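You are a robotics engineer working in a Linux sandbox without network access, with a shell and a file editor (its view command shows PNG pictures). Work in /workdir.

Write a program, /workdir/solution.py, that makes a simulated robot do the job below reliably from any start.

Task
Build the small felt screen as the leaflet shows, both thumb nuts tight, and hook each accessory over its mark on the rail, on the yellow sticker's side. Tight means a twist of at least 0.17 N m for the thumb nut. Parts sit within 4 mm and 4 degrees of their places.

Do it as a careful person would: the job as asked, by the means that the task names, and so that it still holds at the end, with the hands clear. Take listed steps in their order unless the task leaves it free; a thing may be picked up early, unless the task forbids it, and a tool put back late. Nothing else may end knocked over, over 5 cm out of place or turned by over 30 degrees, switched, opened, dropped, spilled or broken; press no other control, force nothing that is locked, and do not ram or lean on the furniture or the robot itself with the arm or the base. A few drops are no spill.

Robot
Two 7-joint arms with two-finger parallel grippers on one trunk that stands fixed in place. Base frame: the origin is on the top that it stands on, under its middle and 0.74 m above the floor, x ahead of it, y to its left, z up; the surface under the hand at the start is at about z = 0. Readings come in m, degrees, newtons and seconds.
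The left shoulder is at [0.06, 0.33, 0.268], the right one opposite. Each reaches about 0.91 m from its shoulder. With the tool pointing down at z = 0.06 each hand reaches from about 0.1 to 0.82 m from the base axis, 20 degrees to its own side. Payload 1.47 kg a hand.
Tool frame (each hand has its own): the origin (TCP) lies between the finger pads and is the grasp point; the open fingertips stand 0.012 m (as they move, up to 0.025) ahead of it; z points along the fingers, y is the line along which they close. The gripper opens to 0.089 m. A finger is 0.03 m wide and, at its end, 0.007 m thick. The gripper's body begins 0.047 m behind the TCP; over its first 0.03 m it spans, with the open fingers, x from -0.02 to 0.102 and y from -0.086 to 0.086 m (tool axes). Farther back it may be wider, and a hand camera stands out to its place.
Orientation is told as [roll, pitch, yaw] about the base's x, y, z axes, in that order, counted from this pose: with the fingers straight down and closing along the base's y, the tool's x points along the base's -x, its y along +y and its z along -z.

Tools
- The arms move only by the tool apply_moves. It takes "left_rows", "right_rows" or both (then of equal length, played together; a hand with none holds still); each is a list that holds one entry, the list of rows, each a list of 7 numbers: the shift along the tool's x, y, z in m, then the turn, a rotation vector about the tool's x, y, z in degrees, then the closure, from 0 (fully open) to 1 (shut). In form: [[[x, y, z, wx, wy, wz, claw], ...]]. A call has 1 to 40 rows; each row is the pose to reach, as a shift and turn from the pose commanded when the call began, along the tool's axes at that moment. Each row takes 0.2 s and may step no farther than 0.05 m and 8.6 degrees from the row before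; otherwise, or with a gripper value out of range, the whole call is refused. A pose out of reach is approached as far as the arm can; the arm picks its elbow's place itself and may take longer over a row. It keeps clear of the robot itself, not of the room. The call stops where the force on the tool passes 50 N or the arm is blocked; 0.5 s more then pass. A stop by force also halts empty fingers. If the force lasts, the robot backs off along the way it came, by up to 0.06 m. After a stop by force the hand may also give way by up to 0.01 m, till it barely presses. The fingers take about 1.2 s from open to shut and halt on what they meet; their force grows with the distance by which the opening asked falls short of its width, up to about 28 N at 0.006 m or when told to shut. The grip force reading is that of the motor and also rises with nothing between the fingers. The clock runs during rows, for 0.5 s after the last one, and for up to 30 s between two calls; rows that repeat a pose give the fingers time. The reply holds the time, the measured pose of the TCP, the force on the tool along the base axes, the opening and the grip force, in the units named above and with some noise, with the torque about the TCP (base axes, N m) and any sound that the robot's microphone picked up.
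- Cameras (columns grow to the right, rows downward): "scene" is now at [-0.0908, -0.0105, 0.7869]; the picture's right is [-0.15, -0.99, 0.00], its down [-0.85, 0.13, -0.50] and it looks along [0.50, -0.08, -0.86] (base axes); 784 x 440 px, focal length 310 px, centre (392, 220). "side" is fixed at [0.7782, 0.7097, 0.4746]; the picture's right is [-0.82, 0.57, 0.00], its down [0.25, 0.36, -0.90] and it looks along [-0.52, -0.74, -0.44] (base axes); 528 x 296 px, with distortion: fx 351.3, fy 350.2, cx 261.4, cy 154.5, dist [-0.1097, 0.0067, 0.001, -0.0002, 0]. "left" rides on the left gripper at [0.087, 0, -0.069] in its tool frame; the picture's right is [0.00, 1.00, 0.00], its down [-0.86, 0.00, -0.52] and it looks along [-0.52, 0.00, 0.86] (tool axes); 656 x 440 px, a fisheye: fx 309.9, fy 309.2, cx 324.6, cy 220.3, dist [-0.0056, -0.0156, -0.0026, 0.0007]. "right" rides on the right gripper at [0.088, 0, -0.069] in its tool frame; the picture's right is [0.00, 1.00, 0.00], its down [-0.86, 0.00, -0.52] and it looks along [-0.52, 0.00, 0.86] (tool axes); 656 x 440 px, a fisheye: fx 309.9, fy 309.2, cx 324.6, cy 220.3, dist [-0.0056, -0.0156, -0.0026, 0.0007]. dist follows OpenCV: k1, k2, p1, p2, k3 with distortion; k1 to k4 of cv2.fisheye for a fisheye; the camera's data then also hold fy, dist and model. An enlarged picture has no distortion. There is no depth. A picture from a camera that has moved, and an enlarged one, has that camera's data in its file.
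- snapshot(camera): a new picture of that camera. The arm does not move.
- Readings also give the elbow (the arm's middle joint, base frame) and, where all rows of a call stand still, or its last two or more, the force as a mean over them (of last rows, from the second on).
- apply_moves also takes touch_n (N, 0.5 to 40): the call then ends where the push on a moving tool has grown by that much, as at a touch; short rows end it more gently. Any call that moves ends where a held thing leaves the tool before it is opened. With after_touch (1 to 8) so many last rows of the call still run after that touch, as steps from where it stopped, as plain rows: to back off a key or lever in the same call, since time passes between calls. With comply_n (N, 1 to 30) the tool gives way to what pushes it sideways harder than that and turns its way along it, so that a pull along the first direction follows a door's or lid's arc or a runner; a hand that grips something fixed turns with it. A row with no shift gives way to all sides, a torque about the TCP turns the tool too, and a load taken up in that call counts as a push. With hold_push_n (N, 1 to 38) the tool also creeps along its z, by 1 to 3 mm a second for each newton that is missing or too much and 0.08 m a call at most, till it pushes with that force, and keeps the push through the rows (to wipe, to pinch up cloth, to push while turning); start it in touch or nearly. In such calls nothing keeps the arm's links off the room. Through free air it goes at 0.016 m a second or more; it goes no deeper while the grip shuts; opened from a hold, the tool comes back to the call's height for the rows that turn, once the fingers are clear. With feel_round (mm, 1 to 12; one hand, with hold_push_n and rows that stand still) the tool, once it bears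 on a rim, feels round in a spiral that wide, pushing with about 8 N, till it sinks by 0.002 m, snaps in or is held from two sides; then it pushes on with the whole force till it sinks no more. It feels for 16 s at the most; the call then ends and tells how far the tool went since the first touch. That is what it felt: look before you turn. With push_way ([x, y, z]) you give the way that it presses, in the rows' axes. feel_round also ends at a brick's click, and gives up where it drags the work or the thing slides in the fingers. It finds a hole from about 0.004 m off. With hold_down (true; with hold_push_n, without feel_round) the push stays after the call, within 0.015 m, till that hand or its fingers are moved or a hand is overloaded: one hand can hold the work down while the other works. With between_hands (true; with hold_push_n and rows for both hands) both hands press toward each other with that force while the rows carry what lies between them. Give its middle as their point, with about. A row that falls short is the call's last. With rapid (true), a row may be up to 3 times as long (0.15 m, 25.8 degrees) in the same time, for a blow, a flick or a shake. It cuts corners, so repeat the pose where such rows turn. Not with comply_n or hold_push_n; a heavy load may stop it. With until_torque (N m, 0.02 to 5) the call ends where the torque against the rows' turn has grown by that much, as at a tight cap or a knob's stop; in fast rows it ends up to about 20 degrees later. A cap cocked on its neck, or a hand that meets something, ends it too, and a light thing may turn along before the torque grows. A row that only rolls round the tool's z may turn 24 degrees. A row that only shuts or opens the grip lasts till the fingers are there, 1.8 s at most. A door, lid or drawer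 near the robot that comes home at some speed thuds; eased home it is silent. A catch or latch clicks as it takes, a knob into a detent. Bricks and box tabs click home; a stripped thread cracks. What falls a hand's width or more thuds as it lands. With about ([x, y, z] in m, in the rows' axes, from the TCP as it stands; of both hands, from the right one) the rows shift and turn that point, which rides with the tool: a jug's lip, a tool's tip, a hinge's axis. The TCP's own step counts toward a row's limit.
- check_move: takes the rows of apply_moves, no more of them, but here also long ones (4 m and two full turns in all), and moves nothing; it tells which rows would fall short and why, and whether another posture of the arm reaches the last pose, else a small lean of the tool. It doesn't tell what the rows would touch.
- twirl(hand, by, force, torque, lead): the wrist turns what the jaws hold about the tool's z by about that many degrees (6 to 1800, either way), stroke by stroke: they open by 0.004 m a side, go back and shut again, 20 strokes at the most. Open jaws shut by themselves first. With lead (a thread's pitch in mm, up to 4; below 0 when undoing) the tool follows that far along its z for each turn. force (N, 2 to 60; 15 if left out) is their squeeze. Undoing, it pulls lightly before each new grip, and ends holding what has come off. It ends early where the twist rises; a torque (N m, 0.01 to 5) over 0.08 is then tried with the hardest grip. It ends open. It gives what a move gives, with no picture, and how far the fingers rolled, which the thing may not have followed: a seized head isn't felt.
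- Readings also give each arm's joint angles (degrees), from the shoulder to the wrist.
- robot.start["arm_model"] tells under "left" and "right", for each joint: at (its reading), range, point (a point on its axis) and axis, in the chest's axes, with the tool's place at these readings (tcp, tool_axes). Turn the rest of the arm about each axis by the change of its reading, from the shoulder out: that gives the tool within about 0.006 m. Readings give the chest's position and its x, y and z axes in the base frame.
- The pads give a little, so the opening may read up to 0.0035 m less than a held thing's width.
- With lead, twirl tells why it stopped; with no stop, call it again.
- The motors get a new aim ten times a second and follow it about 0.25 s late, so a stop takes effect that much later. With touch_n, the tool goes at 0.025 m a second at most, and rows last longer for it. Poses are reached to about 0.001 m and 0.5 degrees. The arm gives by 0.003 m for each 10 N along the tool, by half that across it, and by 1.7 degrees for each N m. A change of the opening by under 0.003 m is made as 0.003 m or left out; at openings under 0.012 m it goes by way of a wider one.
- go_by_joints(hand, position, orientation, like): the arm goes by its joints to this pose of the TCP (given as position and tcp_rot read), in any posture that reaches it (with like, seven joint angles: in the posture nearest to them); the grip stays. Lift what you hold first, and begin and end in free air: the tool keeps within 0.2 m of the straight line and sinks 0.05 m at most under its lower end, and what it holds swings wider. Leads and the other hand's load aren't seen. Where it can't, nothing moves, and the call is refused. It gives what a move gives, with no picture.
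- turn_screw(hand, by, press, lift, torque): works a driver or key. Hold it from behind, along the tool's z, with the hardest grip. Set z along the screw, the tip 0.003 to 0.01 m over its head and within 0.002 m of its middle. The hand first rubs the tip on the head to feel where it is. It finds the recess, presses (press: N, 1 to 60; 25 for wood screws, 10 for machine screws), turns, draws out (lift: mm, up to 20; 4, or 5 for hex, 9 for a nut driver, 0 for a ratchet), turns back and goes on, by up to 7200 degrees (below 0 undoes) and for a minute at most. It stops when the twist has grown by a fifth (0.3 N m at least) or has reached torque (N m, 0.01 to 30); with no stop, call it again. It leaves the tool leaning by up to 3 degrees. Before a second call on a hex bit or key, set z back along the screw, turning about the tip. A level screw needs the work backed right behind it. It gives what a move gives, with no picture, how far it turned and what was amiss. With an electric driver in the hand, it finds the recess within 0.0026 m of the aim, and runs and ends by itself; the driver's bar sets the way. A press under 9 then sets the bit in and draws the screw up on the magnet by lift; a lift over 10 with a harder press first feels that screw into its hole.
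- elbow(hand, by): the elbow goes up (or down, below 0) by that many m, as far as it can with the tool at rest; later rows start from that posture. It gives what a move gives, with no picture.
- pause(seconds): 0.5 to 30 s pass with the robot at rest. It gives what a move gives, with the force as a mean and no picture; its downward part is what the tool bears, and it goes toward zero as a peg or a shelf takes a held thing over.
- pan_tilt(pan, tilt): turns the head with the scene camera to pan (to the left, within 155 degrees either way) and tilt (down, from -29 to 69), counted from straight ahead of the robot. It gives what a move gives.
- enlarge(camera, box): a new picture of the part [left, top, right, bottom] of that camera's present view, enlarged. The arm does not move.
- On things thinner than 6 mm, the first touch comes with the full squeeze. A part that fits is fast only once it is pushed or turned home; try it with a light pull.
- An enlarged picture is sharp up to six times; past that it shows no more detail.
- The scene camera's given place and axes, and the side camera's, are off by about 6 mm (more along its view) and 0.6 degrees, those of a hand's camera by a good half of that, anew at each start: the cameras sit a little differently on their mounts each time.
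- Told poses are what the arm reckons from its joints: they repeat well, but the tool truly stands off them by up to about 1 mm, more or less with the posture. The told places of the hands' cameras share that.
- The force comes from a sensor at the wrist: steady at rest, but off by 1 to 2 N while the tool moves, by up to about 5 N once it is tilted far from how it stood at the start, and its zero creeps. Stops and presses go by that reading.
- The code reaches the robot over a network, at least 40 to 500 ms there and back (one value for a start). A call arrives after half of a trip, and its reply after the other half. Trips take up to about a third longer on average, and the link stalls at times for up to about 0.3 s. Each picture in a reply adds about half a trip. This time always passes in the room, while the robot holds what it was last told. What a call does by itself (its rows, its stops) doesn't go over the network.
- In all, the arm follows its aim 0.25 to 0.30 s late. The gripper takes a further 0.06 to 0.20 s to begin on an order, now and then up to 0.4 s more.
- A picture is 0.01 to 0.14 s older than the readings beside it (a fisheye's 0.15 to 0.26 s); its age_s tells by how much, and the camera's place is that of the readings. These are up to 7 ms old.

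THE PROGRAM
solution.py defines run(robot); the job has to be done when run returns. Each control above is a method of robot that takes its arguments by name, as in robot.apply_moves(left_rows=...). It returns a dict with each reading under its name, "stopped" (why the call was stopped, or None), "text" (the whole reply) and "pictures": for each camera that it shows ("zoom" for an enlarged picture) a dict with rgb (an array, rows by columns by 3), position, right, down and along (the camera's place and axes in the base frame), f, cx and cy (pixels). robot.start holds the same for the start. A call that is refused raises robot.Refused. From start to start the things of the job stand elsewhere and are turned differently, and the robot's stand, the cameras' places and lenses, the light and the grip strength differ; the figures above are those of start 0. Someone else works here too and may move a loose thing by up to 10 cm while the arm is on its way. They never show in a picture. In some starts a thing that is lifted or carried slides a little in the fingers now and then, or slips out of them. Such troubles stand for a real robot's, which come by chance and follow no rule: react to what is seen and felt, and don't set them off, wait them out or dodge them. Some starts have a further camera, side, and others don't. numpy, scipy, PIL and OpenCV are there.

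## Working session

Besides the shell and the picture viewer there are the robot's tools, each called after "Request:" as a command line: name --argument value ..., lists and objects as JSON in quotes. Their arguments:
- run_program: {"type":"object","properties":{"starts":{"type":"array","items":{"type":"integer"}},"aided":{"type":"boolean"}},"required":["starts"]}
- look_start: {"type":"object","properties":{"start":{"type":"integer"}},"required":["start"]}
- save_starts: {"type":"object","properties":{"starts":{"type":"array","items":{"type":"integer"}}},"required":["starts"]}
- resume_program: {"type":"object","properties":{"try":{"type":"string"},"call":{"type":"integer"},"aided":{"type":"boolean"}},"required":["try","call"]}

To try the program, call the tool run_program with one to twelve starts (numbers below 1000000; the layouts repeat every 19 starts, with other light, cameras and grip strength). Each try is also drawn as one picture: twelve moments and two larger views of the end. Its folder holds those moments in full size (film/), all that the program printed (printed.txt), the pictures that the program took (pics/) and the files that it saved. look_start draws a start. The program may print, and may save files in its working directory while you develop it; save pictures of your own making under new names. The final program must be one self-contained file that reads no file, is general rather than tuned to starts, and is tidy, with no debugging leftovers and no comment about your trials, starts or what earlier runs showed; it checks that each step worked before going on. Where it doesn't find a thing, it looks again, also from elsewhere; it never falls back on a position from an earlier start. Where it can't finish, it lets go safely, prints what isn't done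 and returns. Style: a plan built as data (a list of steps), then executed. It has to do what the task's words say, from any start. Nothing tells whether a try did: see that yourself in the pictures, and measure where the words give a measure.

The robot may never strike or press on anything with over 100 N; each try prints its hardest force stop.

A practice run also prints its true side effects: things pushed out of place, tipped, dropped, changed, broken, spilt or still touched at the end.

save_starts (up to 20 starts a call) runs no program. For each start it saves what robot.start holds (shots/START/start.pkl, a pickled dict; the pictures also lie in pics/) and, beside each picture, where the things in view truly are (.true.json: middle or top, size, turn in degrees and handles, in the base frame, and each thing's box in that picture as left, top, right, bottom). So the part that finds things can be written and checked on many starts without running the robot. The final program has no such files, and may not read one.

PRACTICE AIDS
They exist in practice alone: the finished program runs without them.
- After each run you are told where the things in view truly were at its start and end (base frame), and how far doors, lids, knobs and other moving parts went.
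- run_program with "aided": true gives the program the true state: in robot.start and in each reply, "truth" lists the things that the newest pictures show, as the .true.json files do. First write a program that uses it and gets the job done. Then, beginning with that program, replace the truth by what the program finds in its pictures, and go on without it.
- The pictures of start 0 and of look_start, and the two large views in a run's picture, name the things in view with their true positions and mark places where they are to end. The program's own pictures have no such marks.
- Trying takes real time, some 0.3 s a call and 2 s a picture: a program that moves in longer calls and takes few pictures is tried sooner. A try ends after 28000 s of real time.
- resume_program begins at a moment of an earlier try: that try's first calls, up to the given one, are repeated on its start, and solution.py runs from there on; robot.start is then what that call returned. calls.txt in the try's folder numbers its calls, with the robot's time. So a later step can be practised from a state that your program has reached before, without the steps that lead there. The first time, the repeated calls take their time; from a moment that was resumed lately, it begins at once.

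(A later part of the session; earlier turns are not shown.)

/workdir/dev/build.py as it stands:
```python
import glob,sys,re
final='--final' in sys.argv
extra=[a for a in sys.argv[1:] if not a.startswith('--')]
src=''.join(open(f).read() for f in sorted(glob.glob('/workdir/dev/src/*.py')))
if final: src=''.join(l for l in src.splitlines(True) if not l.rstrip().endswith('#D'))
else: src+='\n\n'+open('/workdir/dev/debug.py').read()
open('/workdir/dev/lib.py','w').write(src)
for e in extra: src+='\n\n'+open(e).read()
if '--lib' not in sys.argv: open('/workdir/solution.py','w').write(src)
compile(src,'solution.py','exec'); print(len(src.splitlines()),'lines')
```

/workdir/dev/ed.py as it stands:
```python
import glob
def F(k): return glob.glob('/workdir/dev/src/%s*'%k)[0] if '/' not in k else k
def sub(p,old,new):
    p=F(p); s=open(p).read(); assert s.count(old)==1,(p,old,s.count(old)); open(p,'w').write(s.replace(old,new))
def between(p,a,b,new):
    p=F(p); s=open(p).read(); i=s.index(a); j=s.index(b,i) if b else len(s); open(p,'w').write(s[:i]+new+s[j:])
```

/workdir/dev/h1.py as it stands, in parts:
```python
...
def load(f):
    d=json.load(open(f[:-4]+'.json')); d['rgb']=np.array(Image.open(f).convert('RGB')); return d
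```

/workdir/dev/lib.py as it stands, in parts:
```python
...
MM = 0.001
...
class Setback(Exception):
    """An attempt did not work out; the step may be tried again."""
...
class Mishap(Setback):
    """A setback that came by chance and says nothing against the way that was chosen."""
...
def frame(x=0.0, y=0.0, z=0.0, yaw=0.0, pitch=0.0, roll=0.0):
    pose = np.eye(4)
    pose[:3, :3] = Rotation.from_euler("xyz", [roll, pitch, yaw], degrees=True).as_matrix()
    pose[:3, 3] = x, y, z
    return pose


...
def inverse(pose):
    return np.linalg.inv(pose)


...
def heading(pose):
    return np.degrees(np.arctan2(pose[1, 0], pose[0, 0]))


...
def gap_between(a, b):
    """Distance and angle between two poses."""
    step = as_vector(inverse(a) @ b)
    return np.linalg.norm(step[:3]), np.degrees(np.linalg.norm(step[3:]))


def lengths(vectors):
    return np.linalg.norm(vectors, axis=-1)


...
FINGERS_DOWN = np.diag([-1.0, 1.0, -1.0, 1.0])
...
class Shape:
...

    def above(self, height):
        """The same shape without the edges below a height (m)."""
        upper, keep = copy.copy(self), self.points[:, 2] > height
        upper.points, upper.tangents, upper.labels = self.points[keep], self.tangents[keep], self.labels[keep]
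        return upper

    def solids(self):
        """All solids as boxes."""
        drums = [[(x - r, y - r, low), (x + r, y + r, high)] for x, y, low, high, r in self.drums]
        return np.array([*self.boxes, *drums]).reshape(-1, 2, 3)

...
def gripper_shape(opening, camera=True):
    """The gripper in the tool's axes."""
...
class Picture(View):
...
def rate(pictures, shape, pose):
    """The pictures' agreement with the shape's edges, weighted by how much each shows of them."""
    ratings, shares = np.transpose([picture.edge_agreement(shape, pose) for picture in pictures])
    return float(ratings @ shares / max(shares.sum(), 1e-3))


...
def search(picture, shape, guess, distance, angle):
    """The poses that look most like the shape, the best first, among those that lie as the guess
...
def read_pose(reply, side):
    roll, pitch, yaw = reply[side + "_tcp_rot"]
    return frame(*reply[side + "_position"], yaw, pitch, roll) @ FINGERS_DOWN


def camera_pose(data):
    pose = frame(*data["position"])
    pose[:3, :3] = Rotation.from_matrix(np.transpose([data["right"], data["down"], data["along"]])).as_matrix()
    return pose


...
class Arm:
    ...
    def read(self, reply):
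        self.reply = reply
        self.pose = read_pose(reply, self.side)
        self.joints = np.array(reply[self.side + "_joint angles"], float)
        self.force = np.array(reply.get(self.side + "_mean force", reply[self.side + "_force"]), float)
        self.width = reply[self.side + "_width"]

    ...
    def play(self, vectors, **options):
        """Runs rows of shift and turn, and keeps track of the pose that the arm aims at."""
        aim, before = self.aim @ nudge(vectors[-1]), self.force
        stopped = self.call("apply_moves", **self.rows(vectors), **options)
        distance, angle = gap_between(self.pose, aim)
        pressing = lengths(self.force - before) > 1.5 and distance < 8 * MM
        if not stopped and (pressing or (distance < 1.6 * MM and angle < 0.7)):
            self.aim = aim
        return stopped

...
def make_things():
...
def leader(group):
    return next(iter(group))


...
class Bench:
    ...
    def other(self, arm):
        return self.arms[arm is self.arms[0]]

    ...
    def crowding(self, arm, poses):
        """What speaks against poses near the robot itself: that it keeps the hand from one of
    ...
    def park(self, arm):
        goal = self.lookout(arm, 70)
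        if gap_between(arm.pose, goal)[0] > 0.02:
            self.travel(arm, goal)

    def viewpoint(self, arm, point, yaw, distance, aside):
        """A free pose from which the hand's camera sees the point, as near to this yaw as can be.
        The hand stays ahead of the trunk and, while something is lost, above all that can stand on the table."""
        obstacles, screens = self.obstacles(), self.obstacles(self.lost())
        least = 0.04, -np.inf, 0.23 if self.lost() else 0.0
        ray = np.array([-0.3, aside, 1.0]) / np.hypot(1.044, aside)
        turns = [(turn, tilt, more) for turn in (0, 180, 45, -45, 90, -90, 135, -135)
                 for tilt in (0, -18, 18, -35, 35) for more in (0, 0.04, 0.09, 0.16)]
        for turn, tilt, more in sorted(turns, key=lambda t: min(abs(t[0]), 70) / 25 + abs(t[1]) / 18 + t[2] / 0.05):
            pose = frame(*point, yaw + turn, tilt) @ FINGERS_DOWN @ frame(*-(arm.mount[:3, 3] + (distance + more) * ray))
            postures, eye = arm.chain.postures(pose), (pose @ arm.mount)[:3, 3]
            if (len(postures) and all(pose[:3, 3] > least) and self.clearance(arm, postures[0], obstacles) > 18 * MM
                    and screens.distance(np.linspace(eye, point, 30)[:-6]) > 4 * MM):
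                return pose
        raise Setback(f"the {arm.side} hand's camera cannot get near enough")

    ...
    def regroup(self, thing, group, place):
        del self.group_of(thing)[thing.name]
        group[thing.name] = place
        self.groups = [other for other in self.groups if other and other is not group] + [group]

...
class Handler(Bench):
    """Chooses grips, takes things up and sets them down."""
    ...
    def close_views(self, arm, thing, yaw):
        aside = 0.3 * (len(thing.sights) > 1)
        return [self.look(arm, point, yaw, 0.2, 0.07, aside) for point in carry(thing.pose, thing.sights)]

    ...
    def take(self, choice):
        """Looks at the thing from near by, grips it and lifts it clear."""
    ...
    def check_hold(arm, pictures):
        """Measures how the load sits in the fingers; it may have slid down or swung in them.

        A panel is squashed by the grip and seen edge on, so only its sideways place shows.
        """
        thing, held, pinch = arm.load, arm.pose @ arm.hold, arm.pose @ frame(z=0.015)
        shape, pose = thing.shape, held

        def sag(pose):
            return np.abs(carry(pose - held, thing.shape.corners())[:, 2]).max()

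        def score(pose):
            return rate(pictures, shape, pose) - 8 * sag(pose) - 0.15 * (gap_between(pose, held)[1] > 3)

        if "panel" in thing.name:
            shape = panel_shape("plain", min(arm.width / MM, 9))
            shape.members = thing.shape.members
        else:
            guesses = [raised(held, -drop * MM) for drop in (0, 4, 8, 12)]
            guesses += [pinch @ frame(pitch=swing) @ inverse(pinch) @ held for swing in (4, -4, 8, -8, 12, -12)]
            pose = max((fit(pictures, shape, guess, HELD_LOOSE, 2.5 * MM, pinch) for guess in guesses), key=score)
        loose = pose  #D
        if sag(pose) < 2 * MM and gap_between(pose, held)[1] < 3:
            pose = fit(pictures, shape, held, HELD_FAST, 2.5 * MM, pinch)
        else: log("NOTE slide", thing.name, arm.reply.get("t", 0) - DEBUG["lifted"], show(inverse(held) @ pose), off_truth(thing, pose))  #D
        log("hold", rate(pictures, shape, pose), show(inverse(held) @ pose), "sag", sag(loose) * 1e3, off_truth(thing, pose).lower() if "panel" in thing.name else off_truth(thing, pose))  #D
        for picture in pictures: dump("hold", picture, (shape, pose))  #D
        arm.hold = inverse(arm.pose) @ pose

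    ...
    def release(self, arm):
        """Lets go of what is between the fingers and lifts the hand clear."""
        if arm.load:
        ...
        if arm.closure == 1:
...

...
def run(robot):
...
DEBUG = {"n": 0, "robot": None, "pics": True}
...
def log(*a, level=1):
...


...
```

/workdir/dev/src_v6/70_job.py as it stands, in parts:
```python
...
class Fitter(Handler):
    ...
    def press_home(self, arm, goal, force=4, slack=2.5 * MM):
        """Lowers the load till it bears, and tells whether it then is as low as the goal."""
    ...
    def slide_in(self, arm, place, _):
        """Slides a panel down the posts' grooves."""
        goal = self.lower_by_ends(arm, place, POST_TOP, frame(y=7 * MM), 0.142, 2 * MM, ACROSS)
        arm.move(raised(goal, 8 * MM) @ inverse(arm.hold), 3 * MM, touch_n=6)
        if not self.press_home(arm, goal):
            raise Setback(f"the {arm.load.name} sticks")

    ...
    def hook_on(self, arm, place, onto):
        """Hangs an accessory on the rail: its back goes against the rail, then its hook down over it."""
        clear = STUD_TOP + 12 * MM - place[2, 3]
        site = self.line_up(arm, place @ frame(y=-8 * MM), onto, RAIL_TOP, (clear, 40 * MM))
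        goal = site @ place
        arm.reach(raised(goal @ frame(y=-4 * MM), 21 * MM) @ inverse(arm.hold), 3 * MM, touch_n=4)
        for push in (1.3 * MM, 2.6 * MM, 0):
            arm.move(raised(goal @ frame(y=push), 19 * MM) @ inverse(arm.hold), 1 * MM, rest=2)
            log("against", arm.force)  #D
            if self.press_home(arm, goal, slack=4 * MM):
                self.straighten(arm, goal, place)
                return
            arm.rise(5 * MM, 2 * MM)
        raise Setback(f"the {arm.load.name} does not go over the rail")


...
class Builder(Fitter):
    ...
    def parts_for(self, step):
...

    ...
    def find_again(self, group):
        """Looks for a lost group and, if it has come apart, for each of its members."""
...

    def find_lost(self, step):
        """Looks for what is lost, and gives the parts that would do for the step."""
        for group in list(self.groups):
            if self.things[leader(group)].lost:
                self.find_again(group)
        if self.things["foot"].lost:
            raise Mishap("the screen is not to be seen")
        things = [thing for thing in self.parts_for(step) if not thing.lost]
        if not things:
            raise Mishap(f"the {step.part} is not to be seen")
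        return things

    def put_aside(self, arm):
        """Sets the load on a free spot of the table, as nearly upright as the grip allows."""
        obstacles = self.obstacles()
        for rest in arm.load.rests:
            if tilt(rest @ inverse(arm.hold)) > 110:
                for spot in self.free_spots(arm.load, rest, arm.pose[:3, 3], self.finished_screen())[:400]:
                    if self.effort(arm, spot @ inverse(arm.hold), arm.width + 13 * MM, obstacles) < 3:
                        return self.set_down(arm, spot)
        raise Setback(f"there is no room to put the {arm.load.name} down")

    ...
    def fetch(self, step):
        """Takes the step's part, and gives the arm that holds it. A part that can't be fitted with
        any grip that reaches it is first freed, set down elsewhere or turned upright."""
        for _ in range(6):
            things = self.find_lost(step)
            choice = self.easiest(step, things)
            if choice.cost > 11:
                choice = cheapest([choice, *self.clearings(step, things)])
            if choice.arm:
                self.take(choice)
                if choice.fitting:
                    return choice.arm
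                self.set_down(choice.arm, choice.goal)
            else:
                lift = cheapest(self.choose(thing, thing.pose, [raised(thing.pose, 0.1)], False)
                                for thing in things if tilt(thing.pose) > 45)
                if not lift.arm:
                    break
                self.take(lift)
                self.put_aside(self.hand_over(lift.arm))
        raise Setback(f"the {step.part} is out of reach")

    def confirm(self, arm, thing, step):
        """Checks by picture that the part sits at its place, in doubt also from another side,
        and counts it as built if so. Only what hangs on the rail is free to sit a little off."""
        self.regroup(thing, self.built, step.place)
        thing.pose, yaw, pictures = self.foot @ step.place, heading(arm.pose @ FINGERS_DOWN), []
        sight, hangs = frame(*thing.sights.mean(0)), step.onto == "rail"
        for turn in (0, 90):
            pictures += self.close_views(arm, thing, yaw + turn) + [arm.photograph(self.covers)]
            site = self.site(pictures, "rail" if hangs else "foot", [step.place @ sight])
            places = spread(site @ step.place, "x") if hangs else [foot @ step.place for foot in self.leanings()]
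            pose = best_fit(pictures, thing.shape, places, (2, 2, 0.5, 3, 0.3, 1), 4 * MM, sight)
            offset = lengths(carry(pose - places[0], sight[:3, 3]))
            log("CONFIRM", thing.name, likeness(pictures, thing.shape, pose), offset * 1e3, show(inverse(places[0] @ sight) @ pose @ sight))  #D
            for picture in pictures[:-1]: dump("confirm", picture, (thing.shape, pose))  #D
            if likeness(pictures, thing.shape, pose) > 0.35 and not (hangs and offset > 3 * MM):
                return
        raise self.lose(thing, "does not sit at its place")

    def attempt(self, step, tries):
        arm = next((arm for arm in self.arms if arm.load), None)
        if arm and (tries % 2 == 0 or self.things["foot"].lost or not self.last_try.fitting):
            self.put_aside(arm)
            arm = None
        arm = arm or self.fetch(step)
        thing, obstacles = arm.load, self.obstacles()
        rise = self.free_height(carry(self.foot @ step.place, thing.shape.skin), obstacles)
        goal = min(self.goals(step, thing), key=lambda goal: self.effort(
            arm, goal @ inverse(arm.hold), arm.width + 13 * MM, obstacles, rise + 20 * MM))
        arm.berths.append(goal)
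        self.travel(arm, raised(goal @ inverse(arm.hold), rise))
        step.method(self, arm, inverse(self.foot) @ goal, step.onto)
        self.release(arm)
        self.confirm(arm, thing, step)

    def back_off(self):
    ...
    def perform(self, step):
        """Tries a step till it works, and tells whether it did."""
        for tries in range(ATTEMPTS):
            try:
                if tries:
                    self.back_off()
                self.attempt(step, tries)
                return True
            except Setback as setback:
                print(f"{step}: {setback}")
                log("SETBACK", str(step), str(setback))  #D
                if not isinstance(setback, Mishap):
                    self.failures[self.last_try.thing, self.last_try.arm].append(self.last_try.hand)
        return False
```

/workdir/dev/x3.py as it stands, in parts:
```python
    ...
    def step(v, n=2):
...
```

```bash
cd /workdir && f(){ awk -v a="$2" -v b="$3" '$0~a{p=1} p{print} $0~b&&p{exit}' runs/046_start$1/log.txt | grep -v "^  fits\|^match\|^travel\|go_by_joints" | sed 's/stopped in row.*/STOP/; s/apply_moves //' | cut -c1-150; }; f 121 "CHECKPOINT step1 " "SETBACK" | grep -v "^  right  \|^  left  " | tail -42; echo ======; f 127 "CHECKPOINT step1 " "SETBACK" | grep -v "^  right  \|^  left  " | tail -32
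```

```text
CHECKPOINT step1 call 303
TAKE grey panel right 0.0085 (0.0 0.0 63.0 | 180.00 0.00 -0.00)
last look 0.97 (-0.0 -0.4 0.1 | 0.00 -0.00 -0.04) true-est -1.4 0.8 1.3 tilt 0/0.1
  right {'touch_n': 6} (463.2 -338.3 73.6 | 180.00 0.10 -3.60) [-0.1, 0.1, 0.2] 0.0225 
 TRUE grey felt panel [344, 0, 247, 61, 0] call 327
hold 0.97 (-0.0 0.0 0.1 | -0.01 0.00 0.36) sag 0.0 true-est -0.7 0.8 1.8 tilt 0/0.1
screen 0.79 (0.1 -0.8 -0.3 | -0.02 -0.03 0.18) z -0.4
site 0.72 (-1.0 -1.6 0.0 | 0.25 -0.26 0.35)
  right {'touch_n': 4} (257.2 -43.9 242.9 | 179.90 0.20 61.50) [-0.1, 0.3, -0.2] 0.0067 
  right {'touch_n': 5} (257.3 -43.9 223.4 | 179.80 -0.90 61.50) [-0.2, 0.0, 0.5] 0.0067 STOP
NOTE perch (1.0 -0.1 -3.9 | -0.11 -1.03 0.26) [-0.2, 0.0, 0.5] True
  right {'touch_n': 3} (262.6 -48.8 230.5 | 179.90 0.70 61.10) [-0.21, 0.22, -0.2] 0.0067 
  right {'touch_n': 3} (262.6 -48.8 230.5 | 179.90 0.70 61.10) [-0.21, 0.25, -0.17] 0.0067 
  right {'touch_n': 3} (262.9 -47.7 230.2 | 179.90 0.70 61.10) [-0.26, 0.12, -0.16] 0.0067 
peck [0, 0] at [0.53, -0.09, -3.38] 0.13 [-0.02, -0.03, 0.0]
  right {'touch_n': 3} (264.5 -45.7 221.6 | 179.90 0.80 61.10) [-0.35, 0.26, -0.1] 0.0067 
peck [0, 0] at [-0.32, 0.49, -4.8] -0.03 [-0.02, -0.01, 0.0]
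  right {'touch_n': 5} (263.1 -48.6 213.9 | 179.90 -1.10 61.00) [-0.3, 0.3, 0.0] 0.0067 
  right {'touch_n': 6} (263.1 -48.2 98.4 | 179.80 -1.00 60.90) [-0.2, 0.6, 0.3] 0.0067 
  right {'touch_n': 4} (263.0 -48.1 95.7 | 179.80 -0.50 60.90) [-0.2, 0.6, 1.2] 0.0067 STOP
home (-0.4 -0.1 5.3 | 0.00 0.40 -0.34) [-0.2, 0.6, 1.2] True
 TRUE grey felt panel [262, -48, 67, 61, 1] call 353
hold 0.94 (0.0 -0.1 0.0 | 0.04 -0.00 0.08) sag 0.0 off true-est -1.6 1.3 -2.9 tilt 1/0.4
SETBACK grey panel at +0 mm along the foot the grey panel sticks
======
CHECKPOINT step1 call 346
TAKE grey panel right 0.43 (0.0 0.0 63.0 | 180.00 0.00 -0.00)
last look 0.97 (-0.0 0.3 0.1 | -0.00 -0.00 -0.06) true-est 0.4 0.0 0.1 tilt 0/0.1
  right {'touch_n': 6} (338.5 -303.7 75.4 | -179.90 -0.00 -0.50) [-0.2, 1.1, -0.5] 0.0218 
 TRUE grey felt panel [345, 47, 246, 97, 0] call 377
hold 1.0 (-0.0 0.0 0.0 | 0.00 0.01 -0.08) sag 0.0 true-est -0.0 0.4 -0.1 tilt 0/0.0
screen 0.81 (0.3 0.2 -0.8 | 0.01 0.09 -0.09) z -0.55
site 0.94 (0.2 -0.6 0.1 | -0.28 -0.04 0.20)
  right {'touch_n': 4} (298.1 -37.8 243.8 | -179.80 0.00 96.80) [-0.5, 0.9, -1.1] 0.0063 
  right {'touch_n': 5} (298.2 -37.1 228.1 | -179.90 -0.10 96.90) [-0.6, 0.5, -0.5] 0.0063 STOP
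perch (1.1 0.1 0.2 | -0.04 -0.07 -0.08) [-0.6, 0.5, -0.5] True
  right {'touch_n': 3} (305.5 -37.9 235.2 | -179.70 1.60 96.90) [-0.44, 0.79, -1.21] 0.0063 
  right {'touch_n': 3} (305.5 -37.9 235.2 | -179.70 1.60 96.90) [-0.51, 0.75, -1.29] 0.0063 
  right {'touch_n': 3} (305.5 -36.9 234.9 | -179.70 1.60 96.90) [-0.29, 0.84, -1.13] 0.0063 
peck [0, 0] at [0.56, 0.11, -4.29] 0.02 [-0.12, -0.03, -0.04]
  right {'touch_n': 3} (304.9 -34.9 226.2 | -179.70 1.60 96.90) [-0.4, 0.7, -1.11] 0.0063 
  right {'touch_n': 3} (305.1 -34.1 226.3 | -179.70 1.60 96.90) [-0.27, 0.6, -1.11] 0.0063 
peck [0, 0] at [-0.08, 0.09, -4.76] 0.04 [-0.1, 0.02, -0.05]
  right {'touch_n': 5} (305.1 -38.3 219.4 | -179.90 0.10 96.90) [-0.2, 0.9, -1.1] 0.0063 
  right {'touch_n': 6} (305.7 -37.8 106.0 | -179.80 -1.00 97.00) [-0.2, 0.2, -0.4] 0.0063 STOP
  right {'touch_n': 4} (305.6 -38.0 105.1 | -179.80 -1.30 97.00) [-0.6, 0.2, -0.8] 0.0063 STOP
home (0.6 -0.1 10.0 | 0.10 -1.20 0.02) [-0.6, 0.2, -0.8] True
 TRUE grey felt panel [305, -36, 66, 97, 0] call 404
hold 0.93 (-0.0 -0.0 -0.0 | 0.01 0.00 0.09) sag 0.0 off true-est 1.1 0.2 -8.5 tilt 0/1.2
SETBACK grey panel at +0 mm along the foot the grey panel sticks
```

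```bash
cd /workdir && f(){ awk -v a="$2" -v b="$3" '$0~a{p=1} p{print} $0~b&&p{exit}' runs/046_start$1/log.txt | grep -v "^  fits\|^match\|^travel\|go_by_joints" | sed 's/stopped in row.*/STOP/; s/apply_moves //' | cut -c1-150; }; f 121 "CHECKPOINT step3 " "CHECKPOINT step4" | grep -v "^  right \|^  left " | tail -42; echo ======; f 132 "CHECKPOINT step3 " "CHECKPOINT step4" | grep -v "^  right \|^  left " | tail -36
```

```text
CHECKPOINT step3 call 568
TAKE rail right 0.5 (0.0 0.0 27.2 | 180.00 0.00 180.00)
last look 1.0 (-0.4 -1.1 0.8 | 0.00 -0.06 -0.09) true-est 0.5 -1.5 0.1 tilt 0/0.1
 TRUE top rail [342, -1, 219, -119, 0] call 592
hold 0.96 (0.0 0.2 0.3 | -0.02 0.02 0.17) sag 1.2 true-est 1.6 -0.6 -0.6 tilt 0/0.0
screen 0.79 (0.8 4.1 0.6 | -0.02 -0.02 0.03) z 0.0605
site 0.54 (-0.5 -1.1 -0.1 | -0.05 -0.15 -0.11)
perch (0.7 -0.4 0.3 | -0.12 -0.04 0.07) [-0.3, 0.3, -1.7] True
peck [0, 0] at [-0.41, -0.1, -0.28] 0.63 [0.04, -0.1, 0.0]
peck [1.8, 0.0] at [1.18, 0.1, -0.04] 1.93 [0.17, -0.21, 0.0]
peck [0.9, 1.56] at [-0.15, 1.97, -0.12] 0.77 [0.04, -0.13, 0.02]
peck [-0.9, 1.56] at [-0.84, 1.58, -0.22] 0.77 [0.02, -0.11, 0.0]
peck [-1.8, 0.0] at [-1.51, -0.56, -0.22] 1.33 [0.17, -0.16, 0.01]
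peck [-0.9, -1.56] at [-0.55, -1.23, -0.34] 0.73 [0.08, -0.15, 0.01]
peck [0.9, -1.56] at [1.44, -1.72, -0.44] 1.11 [0.1, -0.15, 0.0]
SETBACK rail at +0 mm along the foot the rail does not go in
 TRUE top rail [339, 2, 220, -119, 0] call 646
hold 0.94 (0.3 0.0 0.1 | -0.02 0.02 0.00) sag 1.43 true-est 1.4 -1.0 -0.0 tilt 0/0.1
screen 0.83 (0.0 -4.6 -0.1 | -0.00 0.03 -0.02) z -0.0235
site 0.71 (-0.9 -1.3 0.1 | 0.42 -0.19 0.07)
perch (-0.8 -0.3 0.2 | 0.08 -0.18 -0.09) [-0.5, 0.2, -1.6] True
peck [0, 0] at [0.02, 0.09, -4.27] -0.05 [-0.07, -0.05, 0.0]
peck [0, 0] at [-0.32, 0.5, -4.99] -0.02 [-0.03, -0.06, 0.0]
home (0.8 -0.2 -0.0 | 0.00 0.10 -0.09) [-0.3, 0.3, -1.5] True
straighten [-0.44, 0.0] [-0.78, 0.07] [0.1, 0.3, -0.4]
 TRUE top rail [261, -46, 172, -119, 0] call 677
screen 0.75 (-0.2 0.5 -0.3 | -0.01 0.01 0.10) z -0.33
CONFIRM rail 0.81 0.35 (0.2 0.2 0.2 | 1.22 -0.20 -0.14)
CHECKPOINT step4 call 684
======
CHECKPOINT step3 call 411
TAKE rail left 0.5 (0.0 0.0 27.2 | 180.00 0.00 -0.00)
last look 1.0 (0.3 -0.0 0.3 | -0.00 0.02 -0.32) true-est -0.4 -0.0 -0.8 tilt 0/0.0
 TRUE top rail [398, -176, 219, -95, 0] call 444
hold 0.97 (0.3 0.2 0.1 | -0.01 0.08 -0.23) sag 0.32 true-est -0.7 -0.2 -0.1 tilt 0/0.1
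screen 0.75 (-0.9 -0.1 -0.3 | 0.03 0.04 -0.11) z -0.0195
site 0.89 (0.2 -1.1 -0.2 | 0.72 -0.08 0.27)
perch (-0.3 0.3 0.9 | -0.10 0.10 0.29) [1.0, -0.2, -0.9] True
peck [0, 0] at [-0.21, -0.16, -3.95] -0.03 [-0.05, 0.11, -0.01]
peck [0, 0] at [-0.67, 0.4, -0.12] 0.67 [0.07, 0.07, -0.02]
peck [1.8, 0.0] at [1.66, 0.24, -0.22] 0.77 [0.07, 0.09, -0.01]
peck [0.9, 1.56] at [0.43, 1.12, -0.16] 1.14 [0.09, 0.08, -0.01]
peck [-0.9, 1.56] at [-1.33, 1.04, -0.02] 0.86 [0.06, 0.1, -0.01]
peck [-1.8, 0.0] at [-1.48, 0.52, -0.02] 0.76 [0.03, 0.11, -0.02]
peck [-0.9, -1.56] at [-1.09, -1.08, 0.1] 0.83 [0.06, 0.1, 0.0]
peck [0.9, -1.56] at [0.78, -1.42, -0.15] 0.79 [0.05, 0.1, 0.0]
SETBACK rail at +0 mm along the foot the rail does not go in
 TRUE top rail [414, -18, 220, 84, 0] call 512
hold 0.9 (-0.5 0.0 0.4 | 0.02 0.36 -0.08) sag 1.52 true-est -0.4 -0.2 -0.4 tilt 0/0.5
screen 0.74 (-0.0 -0.2 -0.3 | 0.01 -0.05 -0.30) z -0.29
site 0.91 (-0.2 -0.2 -0.0 | 0.35 0.16 -0.14)
perch (-0.8 -0.8 0.7 | -0.08 0.26 0.23) [0.7, 0.2, -1.0] True
peck [0, 0] at [0.14, -0.19, -3.0] -0.01 [-0.08, 0.12, -0.02]
peck [0, 0] at [0.6, -0.14, -5.59] 0.08 [-0.06, 0.13, -0.02]
home (0.2 0.3 0.3 | 0.20 -0.20 -0.07) [1.0, 0.4, -1.1] True
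straighten [-0.12, 0.0] [-0.35, -0.41] [0.9, 0.4, -0.9]
 TRUE top rail [356, -91, 172, 84, 0] call 543
screen 0.78 (0.5 0.7 0.9 | -0.03 0.02 0.21) z 0.6
CONFIRM rail 0.91 1.22 (-0.8 -1.0 -0.0 | -1.01 0.12 0.04)
CHECKPOINT step4 call 548
```

```bash
cd /workdir && f(){ awk -v a="$2" -v b="$3" '$0~a{p=1} p{print} $0~b&&p{exit}' runs/046_start$1/log.txt | grep -v "^  fits\|^match\|^travel" | sed 's/stopped in row.*/STOP/; s/apply_moves //' | cut -c1-150; }; f 126 "CHECKPOINT step8 " "CHECKPOINT step10" | grep -B7 "SETBACK" 
```

```text
  go_by_joints left  (479.1 160.5 225.9 | -179.80 -0.10 -40.10) [-0.1, -0.1, -0.4] 0.0268 
  go_by_joints left  (362.4 -10.1 262.8 | 179.90 0.40 -68.60) [-0.3, 0.3, 0.1] 0.0268 
  go_by_joints left  (180.8 -109.0 299.2 | 179.90 -0.10 -96.80) [0.0, -0.3, -0.1] 0.0268 
  go_by_joints left  (180.8 -109.6 274.0 | 179.90 -0.10 -96.80) [0.2, -0.1, -0.5] 0.0268 
  left  (179.7 -109.6 273.6 | -179.60 0.00 -96.80) [-0.1, -0.1, -0.3] 0.0268 
  left {'touch_n': 5} (174.4 -108.5 275.1 | -179.60 0.00 -96.80) [0.0, -0.5, -0.5] 0.0268 
  left {'touch_n': 5} (174.4 -108.5 275.0 | -179.60 0.00 -96.80) [0.0, -0.4, -0.5] 0.0268 
SETBACK headset hook at +96 mm along the foot the left hand fell short (out of reach)
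  left  (174.3 -108.9 304.9 | -179.60 0.00 -96.80) [-0.3, 0.0, -0.5] 0.0268 
  go_by_joints left  (180.3 -109.6 274.4 | -179.60 -0.10 -96.80) [0.3, 0.0, -0.3] 0.0268 
  left  (180.2 -109.7 272.9 | 179.90 -0.10 -96.80) [0.1, 0.2, -0.3] 0.0268 
  left {'touch_n': 5} (173.5 -109.2 274.3 | 179.90 -0.10 -96.80) [0.2, 0.0, -0.5] 0.0268 
  left {'touch_n': 5} (173.7 -109.1 274.2 | 179.90 -0.10 -96.80) [0.2, 0.0, -0.5] 0.0268 
  left {'touch_n': 5} (173.7 -109.1 274.2 | 179.90 -0.10 -96.80) [0.2, -0.1, -0.6] 0.0268 
SETBACK headset hook at +96 mm along the foot the left hand fell short (out of reach)
--
  right {'touch_n': 5} (173.0 -108.6 222.5 | 180.00 0.10 83.30) [0.1, 0.8, -1.0] 0.0268 
  right {'touch_n': 5} (174.0 -108.7 222.7 | 180.00 0.00 83.30) [-0.1, 0.9, -1.0] 0.0268 
 TRUE headset hook [150, -106, 185, -97, 0] call 1308
hold 0.72 (0.2 -0.1 -0.1 | -0.02 -0.04 -0.10) sag 0.74 true-est -0.1 0.2 -0.5 tilt 0/0.3
screen 1.0 (0.2 -0.1 -0.1 | -0.01 -0.01 -0.03) z -0.27
site 1.0 (0.9 1.2 0.4 | 0.12 -0.06 0.32)
  right {'touch_n': 4} (176.7 -108.7 204.8 | 180.00 0.10 83.30) [-0.5, 0.8, -0.4] 0.0268 STOP
SETBACK headset hook at +96 mm along the foot the right hand fell short (STOP
--
  right {'touch_n': 5} (180.3 -45.2 223.1 | -179.40 -0.20 83.70) [-0.2, 0.8, -1.1] 0.0268 
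  right {'touch_n': 5} (181.4 -45.0 223.2 | -179.50 -0.20 83.70) [-0.1, 0.4, -1.1] 0.0268 
 TRUE clip dish [158, -43, 196, -96, 0] call 1354
hold 0.59 (0.0 0.1 -0.1 | 0.13 -0.02 0.12) sag 0.85 true-est 0.3 0.6 0.5 tilt 0/0.2
screen 1.0 (0.0 -0.0 0.0 | -0.02 -0.00 -0.07) z -0.0851
site 1.0 (0.8 -0.0 0.1 | 1.05 0.01 0.40)
  right {'touch_n': 4} (184.8 -45.3 204.7 | -179.50 -0.20 83.70) [-0.6, 0.4, -0.1] 0.0268 STOP
SETBACK clip dish at +32 mm along the foot the right hand fell short (STOP
```

```bash
cd /workdir && python3 - <<'E'
import sys; sys.path.insert(0,'dev')
from ed import *
between('70','    def find_lost(self, step):','    def put_aside(self, arm):','''    def find_lost(self):
        for group in list(self.groups):
            if self.things[leader(group)].lost:
                self.find_again(group)
        if self.things["foot"].lost:
            raise Mishap("the screen is not to be seen")

''')
sub('70','''            things = self.find_lost(step)
''','''            self.find_lost()
            things = [thing for thing in self.parts_for(step) if not thing.lost]
            if not things:
                raise Mishap(f"the {step.part} is not to be seen")
''')
between('70','    def confirm(self, arm, thing, step):','        sight, hangs =','''    def occupant(self, step):
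        """The part that has been set at the step's place, if any."""
        return next((self.things[name] for name, place in self.built.items() if place is step.place), None)

    def confirm(self, step, tries):
        """Checks by picture that the part sits at its place, in doubt also from another side.
        Only what hangs on the rail is free to sit a little off."""
        arm, thing, pictures = self.last_try.arm, self.occupant(step), []
        thing.pose, yaw = self.foot @ step.place, heading(arm.pose @ FINGERS_DOWN) + 135 * tries
        self.park(self.other(arm))
''')
between('70','    def attempt(self, step, tries):','        arm = next((arm for','''    def install(self, step, tries):
        """Sets the step's part at its place and lets go. One that is still held from a failed
        try gets a second try, and is then put down for a fresh grip."""
''')
sub('70','''        self.release(arm)
        self.confirm(arm, thing, step)
''','''        self.regroup(thing, self.built, step.place)
        self.release(arm)
''')
sub('70','''                self.attempt(step, tries)
''','''                if self.occupant(step):
                    self.find_lost()
                    self.confirm(step, 135 * tries)
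                else:
                    self.install(step, tries)
                    self.confirm(step, 0)
''')
sub('70','def confirm(self, step, tries):','def confirm(self, step, turn):')
sub('70','FINGERS_DOWN) + 135 * tries','FINGERS_DOWN) + turn')
sub('70','''        for turn in (0, 90):
            pictures += self.close_views(arm, thing, yaw + turn)''','''        for side in (0, 90):
            pictures += self.close_views(arm, thing, yaw + side)''')
sub('70','frame(y=-4 * MM), 21 * MM)','frame(y=-4 * MM), 24.5 * MM)')
sub('70','''        if not self.press_home(arm, goal):
            raise Setback(f"the {arm.load.name} sticks")''','''        if not self.press_home(arm, goal, slack=14 * MM):
            raise Setback(f"the {arm.load.name} sticks")''')
sub('70','''"""Slides a panel down the posts' grooves."""''','''"""Slides a panel down the posts' grooves. It may bear early, having sagged unseen in the fingers."""''')
sub('50','''> 4 * MM):
                return pose''','''> 4 * MM
                    and not self.crowding(arm, [pose])):
                return pose''')
E
sed -n '/def confirm/,/def finish/p' dev/src/70_job.py; ls runs/046_start127/pics | wc -l; grep -n "hold 0" runs/046_start127/log.txt | head -8; grep -n "snapshot\|enlarge" runs/046_start127/calls.txt | awk -F: '$1>225 && $1<300' | cut -c1-110; ls runs/046_start127/pics | sed -n '60,130p' | grep png | tr '\n' ' '
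```

```text
    def confirm(self, step, turn):
        """Checks by picture that the part sits at its place, in doubt also from another side.
        Only what hangs on the rail is free to sit a little off."""
        arm, thing, pictures = self.last_try.arm, self.occupant(step), []
        thing.pose, yaw = self.foot @ step.place, heading(arm.pose @ FINGERS_DOWN) + turn
        self.park(self.other(arm))
        sight, hangs = frame(*thing.sights.mean(0)), step.onto == "rail"
        for side in (0, 90):
            pictures += self.close_views(arm, thing, yaw + side) + [arm.photograph(self.covers)]
            site = self.site(pictures, "rail" if hangs else "foot", [step.place @ sight])
            places = spread(site @ step.place, "x") if hangs else [foot @ step.place for foot in self.leanings()]
            pose = best_fit(pictures, thing.shape, places, (2, 2, 0.5, 3, 0.3, 1), 4 * MM, sight)
            offset = lengths(carry(pose - places[0], sight[:3, 3]))
            log("CONFIRM", thing.name, likeness(pictures, thing.shape, pose), offset * 1e3, show(inverse(places[0] @ sight) @ pose @ sight))  #D
            for picture in pictures[:-1]: dump("confirm", picture, (thing.shape, pose))  #D
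            if likeness(pictures, thing.shape, pose) > 0.35 and not (hangs and offset > 3 * MM):
                return
        raise self.lose(thing, "does not sit at its place")

    def install(self, step, tries):
        """Sets the step's part at its place and lets go. One that is still held from a failed
        try gets a second try, and is then put down for a fresh grip."""
        arm = next((arm for arm in self.arms if arm.load), None)
        if arm and (tries % 2 == 0 or self.things["foot"].lost or not self.last_try.fitting):
            self.put_aside(arm)
            arm = None
        arm = arm or self.fetch(step)
        thing, obstacles = arm.load, self.obstacles()
        rise = self.free_height(carry(self.foot @ step.place, thing.shape.skin), obstacles)
        goal = min(self.goals(step, thing), key=lambda goal: self.effort(
            arm, goal @ inverse(arm.hold), arm.width + 13 * MM, obstacles, rise + 20 * MM))
        arm.berths.append(goal)
        self.travel(arm, raised(goal @ inverse(arm.hold), rise))
        step.method(self, arm, inverse(self.foot) @ goal, step.onto)
        self.regroup(thing, self.built, step.place)
        self.release(arm)

    def back_off(self):
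        """Lifts a hand that is low clear, with its load if it has one."""
        for arm in self.arms:
            if arm.pose[2, 3] < 0.3 or (arm.closure == 1 and not arm.load):
                (self.withdraw if arm.load else self.release)(arm)

    def perform(self, step):
        """Tries a step till it works, and tells whether it did."""
        for tries in range(ATTEMPTS):
            try:
                if tries:
                    self.back_off()
                if self.occupant(step):
                    self.find_lost()
                    self.confirm(step, 135 * tries)
                else:
                    self.install(step, tries)
                    self.confirm(step, 0)
                return True
            except Setback as setback:
                print(f"{step}: {setback}")
                log("SETBACK", str(step), str(setback))  #D
                if not isinstance(setback, Mishap):
                    self.failures[self.last_try.thing, self.last_try.arm].append(self.last_try.hand)
        return False
354
348:hold 0.73 (-0.2 -1.0 -0.0 | -0.07 0.13 -0.01) sag 1.98 OFF true-est -0.2 0.7 -2.5 tilt 0/0.1
354:hold 0.78 (0.0 -0.1 -0.1 | 0.01 -0.01 0.00) sag 1.99 OFF true-est -0.3 0.9 -2.8 tilt 0/0.1
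363:hold 0.89 (0.1 -1.5 -2.3 | -0.88 -0.06 0.02) sag 2.51 true-est -0.4 0.3 0.1 tilt 0/0.8
398:hold 0.74 (-0.8 0.9 0.1 | 0.23 0.04 -0.01) sag 0.65 OFF true-est -0.2 0.5 -28.1 tilt 0/0.4
404:hold 0.77 (-0.3 0.0 -0.0 | 0.07 -0.01 0.03) sag 1.68 OFF true-est 0.8 0.5 -27.6 tilt 0/0.2
418:hold 0.73 (-0.0 0.2 0.0 | 0.07 -0.00 -0.00) sag 0.41 OFF true-est 0.8 -0.3 -28.2 tilt 0/0.4
431:hold 0.79 (0.7 -1.0 0.1 | -0.36 0.02 0.06) sag 0.63 OFF true-est -0.7 -0.1 -37.4 tilt 1/0.5
494:hold 0.87 (0.5 -0.1 0.2 | -0.12 -0.16 -0.02) sag 0.28 true-est -0.3 -0.2 0.2 tilt 0/0.2
226:226 438.8 s enlarge
237:237 460.9 s enlarge
238:238 461.5 s snapshot
240:240 465.5 s enlarge
241:241 466.1 s snapshot
244:244 476.2 s snapshot
249:249 486.1 s enlarge
250:250 486.7 s snapshot
255:255 495.4 s enlarge
258:258 499.2 s enlarge
269:269 522.4 s enlarge
270:270 523.0 s snapshot
272:272 526.9 s enlarge
273:273 527.5 s snapshot
281:281 540.1 s enlarge
282:282 540.7 s snapshot
289:289 554.5 s snapshot
1041_left.png 1050_zoom.png 1051_left.png 1061_zoom.png 1064_zoom.png 1077_zoom.png 1078_left.png 1080_zoom.png 1081_left.png 108_zoom.png 1092_zoom.png 1093_left.png 1106_zoom.png 1112_zoom.png 111_zoom.png 1123_zoom.png 1124_left.png 1126_zoom.png 1127_left.png 1137_zoom.png 1138_left.png 1145_scene.png 1146_left.png 1147_right.png 116_right.png 119_right.png 125_right.png 130_right.png 134_zoom.png 139_zoom.png 149_left.png 155_left.png 159_left.png 165_left.png 168_zoom.png 173_zoom.png 
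```

```bash
cd /workdir && sed -n 380,432p runs/046_start127/log.txt | grep -v "^  fits\|^match\|^travel" | sed 's/stopped in row.*/STOP/; s/apply_moves //' | cut -c1-130 | grep -n "TAKE\|TRUE\|hold\|STOP\|set down\|0.0[0-9]* $" | awk 'NR<4 || /TAKE|TRUE|hold|STOP|set/'; ls runs/046_start127/dbg_*hold* | head -14; ls runs/046_start127/pics | grep "^2[0-9][0-9]_.*png\|^3[0-2][0-9]_.*png" | tr '\n' ' '
```

```text
1:  right  (382.8 -381.2 284.4 | -180.00 0.10 -110.10) [-0.5, 0.3, -0.6] 0.0326 
2:  go_by_joints right  (373.4 -405.4 239.0 | 179.90 0.10 -110.10) [-0.4, 0.5, -0.2] 0.0326 
3:  right  (373.4 -405.3 238.5 | -180.00 0.10 -110.60) [-0.4, 0.3, -0.3] 0.0326 
15: TRUE grooved post [288, 112, 120, 96, 0] call 269
16:hold 0.74 (-0.8 0.9 0.1 | 0.23 0.04 -0.01) sag 0.65 OFF true-est -0.2 0.5 -28.1 tilt 0/0.4
19: TRUE grooved post [287, 111, 104, 97, 0] call 272
20:hold 0.77 (-0.3 0.0 -0.0 | 0.07 -0.01 0.03) sag 1.68 OFF true-est 0.8 0.5 -27.6 tilt 0/0.2
22:  right {'touch_n': 4} (287.4 110.5 187.3 | -179.40 -0.10 96.80) [-0.2, 0.5, 0.4] 0.02 STOP
23:SETBACK post at +150 mm along the foot the right hand fell short (STOP
30: TRUE grooved post [286, 110, 120, 96, 0] call 281
31:hold 0.73 (-0.0 0.2 0.0 | 0.07 -0.00 -0.00) sag 0.41 OFF true-est 0.8 -0.3 -28.2 tilt 0/0.4
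33:  right {'touch_n': 5} (287.0 110.8 196.3 | 180.00 -0.10 96.30) [-0.1, 0.6, 0.1] 0.0056 STOP
34:SETBACK post at +150 mm along the foot the right hand fell short (STOP
40: TRUE grooved post [440, 119, 91, -180, 1] call 289
41:hold 0.79 (0.7 -1.0 0.1 | -0.36 0.02 0.06) sag 0.63 OFF true-est -0.7 -0.1 -37.4 tilt 1/0.5
42:  right {'touch_n': 4} (441.3 121.1 186.2 | -179.50 0.10 179.60) [0.1, 0.6, -0.3] 0.0056 STOP
runs/046_start127/dbg_067_hold.jpg
runs/046_start127/dbg_068_hold.jpg
runs/046_start127/dbg_070_hold.jpg
runs/046_start127/dbg_071_hold.jpg
runs/046_start127/dbg_073_hold.jpg
runs/046_start127/dbg_078_hold.jpg
runs/046_start127/dbg_079_hold.jpg
runs/046_start127/dbg_081_hold.jpg
runs/046_start127/dbg_082_hold.jpg
runs/046_start127/dbg_084_hold.jpg
runs/046_start127/dbg_085_hold.jpg
runs/046_start127/dbg_087_hold.jpg
runs/046_start127/dbg_110_hold.jpg
runs/046_start127/dbg_111_hold.jpg
202_left.png 205_zoom.png 209_zoom.png 214_left.png 217_zoom.png 221_zoom.png 227_zoom.png 230_zoom.png 234_zoom.png 238_zoom.png 244_zoom.png 249_zoom.png 260_zoom.png 263_zoom.png 275_zoom.png 276_right.png 278_zoom.png 279_right.png 283_right.png 288_zoom.png 289_right.png 295_zoom.png 298_zoom.png 310_zoom.png 311_right.png 313_zoom.png 314_right.png 322_zoom.png 323_right.png 
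```

```bash
cd /workdir && python3 - <<'E'
import cv2,numpy as np
fs=['runs/046_start127/dbg_067_hold.jpg','runs/046_start127/dbg_068_hold.jpg','runs/046_start127/dbg_078_hold.jpg','runs/046_start127/dbg_079_hold.jpg']
ims=[cv2.imread(f) for f in fs]; ims=[cv2.resize(i,(int(i.shape[1]*420/i.shape[0]),420)) for i in ims]
cv2.imwrite('dev/t.png',np.vstack([np.hstack(ims[:2]),np.hstack(ims[2:])]))
E
```

```text
(no output)
```

View /workdir/dev/t.png

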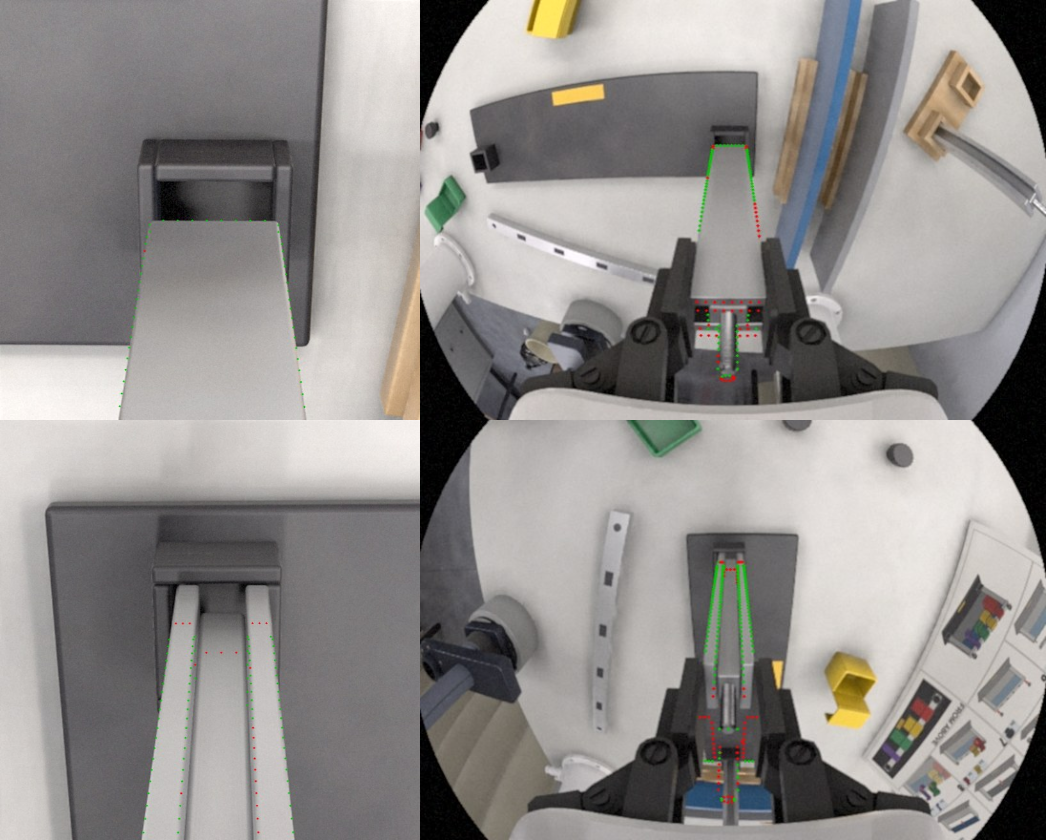

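```bash
cd /workdir && grep -n "above(" dev/src/*.py | cut -c1-140; python3 - <<'E'
import sys; sys.path.insert(0,'dev')
from ed import *
between('20','    def above(self, height):','    def solids(self):','''    def with_edges(self, keep):
        """The same shape with only some of its edge points."""
        part = copy.copy(self)
        part.points, part.tangents, part.labels = self.points[keep], self.tangents[keep], self.labels[keep]
        return part

    def above(self, height):
        return self.with_edges(self.points[:, 2] > height)

''')
sub('60','''        shape, pose = thing.shape, held

''','''        shape, pose = thing.shape, held
        level_edges = shape.with_edges(np.abs(shape.tangents @ held[2, :3]) < 0.7)

''')
sub('60','''            return rate(pictures, shape, pose) - 8 * sag(pose) - 0.15 * (gap_between(pose, held)[1] > 3)''','''            rating = (2 * rate(pictures, shape, pose) + rate(pictures, level_edges, pose)) / 3
            return rating - min(8 * sag(pose), 0.08) - 0.15 * (gap_between(pose, held)[1] > 3)''')
sub('60','for drop in (0, 4, 8, 12)]','for drop in range(0, 36 if "post" in thing.name else 16, 4)]')
E
cat > dev/k15.py <<'E'
from h3 import *
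import re,os,types,warnings; warnings.simplefilter('ignore')
from multiprocessing import Pool
T=make_things(); lib.dump=lambda *a:None; lib.off_truth=lambda *a:''; lib.DEBUG['lifted']=0
def job(run):
    ck=pickle.load(open('/workdir/runs/%s/ck_survey.pkl'%run,'rb')); L=open('/workdir/runs/%s/log.txt'%run).read().splitlines()
    names=sorted((f[:-4] for f in os.listdir('/workdir/runs/%s/pics'%run) if f.endswith('png')),key=lambda n:int(n.split('_')[0]))
    out=[]; take=None; first=False
    for i,l in enumerate(L):
        m=re.match(r'TAKE (.*) (left|right) \S+ \((.*)\|(.*)\)',l)
        if m: take=m; first=True
        m=re.match(r'  \S+ (left|right) .*\((.*)\|(.*)\) \[.*\] (\S+)',l)
        if m: last=m
        if l.startswith('hold') and first and 'panel' not in take[1]:
            first=False; side=take[2]; k=int(side=='left'); pos=np.array(last[2].split(),float)*MM
            told=inverse(read_pose(ck['start'],side))@camera_pose(ck['start']['pictures'][side]); pics=[]
            for n in names:
                if n.endswith(('zoom',side)) and os.path.exists('/workdir/runs/%s/pics/%s.json'%(run,n)):
                    d=json.load(open('/workdir/runs/%s/pics/%s.json'%(run,n)))
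                    if 'position' in d and lengths(np.array(d['position'])-pos)<.13:
                        d['n']=n; pics.append(d)
            full=[d for d in pics if d['n'].endswith(side) and lengths((camera_pose(d)@inverse(told))[:3,3]-pos)<.0006]
            if not full: continue
            hand=camera_pose(full[0])@inverse(told); eye=hand@ck['arms'][k]['mount']; n0=int(full[0]['n'].split('_')[0]); use=[full[0]]+[d for d in pics if d['n']=='%d_zoom'%(n0-1)]
            th=T[take[1]]; g=frame(*np.array(take[3].split(),float)*MM); g[:3,:3]=Rotation.from_euler('xyz',np.array(take[4].split(),float),degrees=True).as_matrix()
            w=float(last[4]); P=[]
            for d in use:
                d['rgb']=cv2.imread('/workdir/runs/%s/pics/%s.png'%(run,d['n']))[:,:,::-1]
                e=eye if d is full[0] else eye@inverse(camera_pose(full[0]))@camera_pose(d)
                P.append(Picture(d,e,lambda:[(gripper_shape(round(w,3),False),hand)]))
            arm=types.SimpleNamespace(load=th,pose=hand,hold=inverse(g),width=w,reply={}); Handler.check_hold(arm,P)
            d=(g@arm.hold); tr=re.search(r'\((\S+) (\S+) (\S+) \|.*true-est (\S+) (\S+) (\S+)',l)
            out.append('%s%.0f/%.0f'%(take[1].split()[-1][:2],d[2,3]*1e3,float(tr[3])+float(tr[6])) if tr else '')
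    return run[4:]+' '+' '.join(out)
for o in Pool(2).imap(job,['046_start%d'%s for s in range(121,133)]): print(o,flush=True)
E
cd dev; python3 build.py --lib; timeout 550 python3 k15.py
```

```text
dev/src/20_shapes.py:75:    def above(self, height):
dev/src/50_bench.py:259:        top = shape.above(shape.corners()[:, 2].max() - 21 * MM)
dev/src/70_job.py:65:            shape = shape.above(RAIL_TOP)
2419 lines
start121 nu-0/-0 ho-0/-0
start122 
start123 cu-0/0
start124 
start125 cu0/0 ho-0/-0 di-0/0
start126 po0/1 nu-0/0 cu-0/-0 cu-2/-0 ho-0/-1
start127 
start128 po-0/0 po0/-0
start129 po0/0
start130 po0/1 ra0/-1 nu-0/-0 cu-0/0
start131 po0/1
start132 
```

```bash
cd /workdir/dev; sed -i 's/-pos)<.0006\]/-pos)<.0025]/' k15.py; timeout 550 python3 k15.py
```

```text
start121 po0/0 po-0/0 ra1/-0 nu-0/1 nu-0/-0 po-4/-3 cu-0/0 ho-0/-0 di0/0
start122 po-25/-25 po-9/-8 po-0/2 po-0/0
start123 po0/1 po-0/-0 ra-0/-1 nu-0/0 nu0/0 nu-0/0 po-0/0 cu-0/0 ho0/1 di0/-0 di0/1
start124 po0/0 po-0/0 ra-3/-3 nu0/0 nu0/-0 nu-0/-1 po0/0 cu-0/0 ho0/-0 di-0/1
start125 po-0/1 po0/2 ra-1/-1 nu-0/0 nu-0/-1 nu0/0 po0/0 cu0/0 ho-0/-0 di-0/0
start126 po0/1 po0/1 ra0/-0 nu-0/0 cu-0/-0 nu-0/-0 nu-0/-0 po-0/1 cu-2/-0 ho-0/-1 ho-0/-0 di-0/0
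start127 po-2/-2 po-27/-28 po0/0 ra-0/-1 ra-1/-1 nu0/1 nu-0/-0 po-4/-4 cu-0/0 ho-0/-0 di0/-0
start128 po-0/0 po0/1 ra-0/-1 nu0/0 nu0/0 nu-2/-0 po0/-0 cu0/1 ho-0/-1 di-0/0
start129 po0/0 po-0/1 ra-0/-1 nu-0/1 nu-0/-0 po0/0 cu-0/0 ho-0/-0 di0/-1 di0/1
start130 po0/1 po0/1 ra0/-1 nu-0/-0 nu-0/0 po0/0 cu-0/0 ho-0/-0 di-0/-0
start131 po0/1 po-0/-0 ra-0/0 nu-0/-0 nu-0/-0 po-0/0 cu0/-0 ho0/0 di0/0
start132 po0/1 ra-0/0 nu0/1 nu-0/-0 po0/0 cu-0/1 ho-0/-0 di0/0
```

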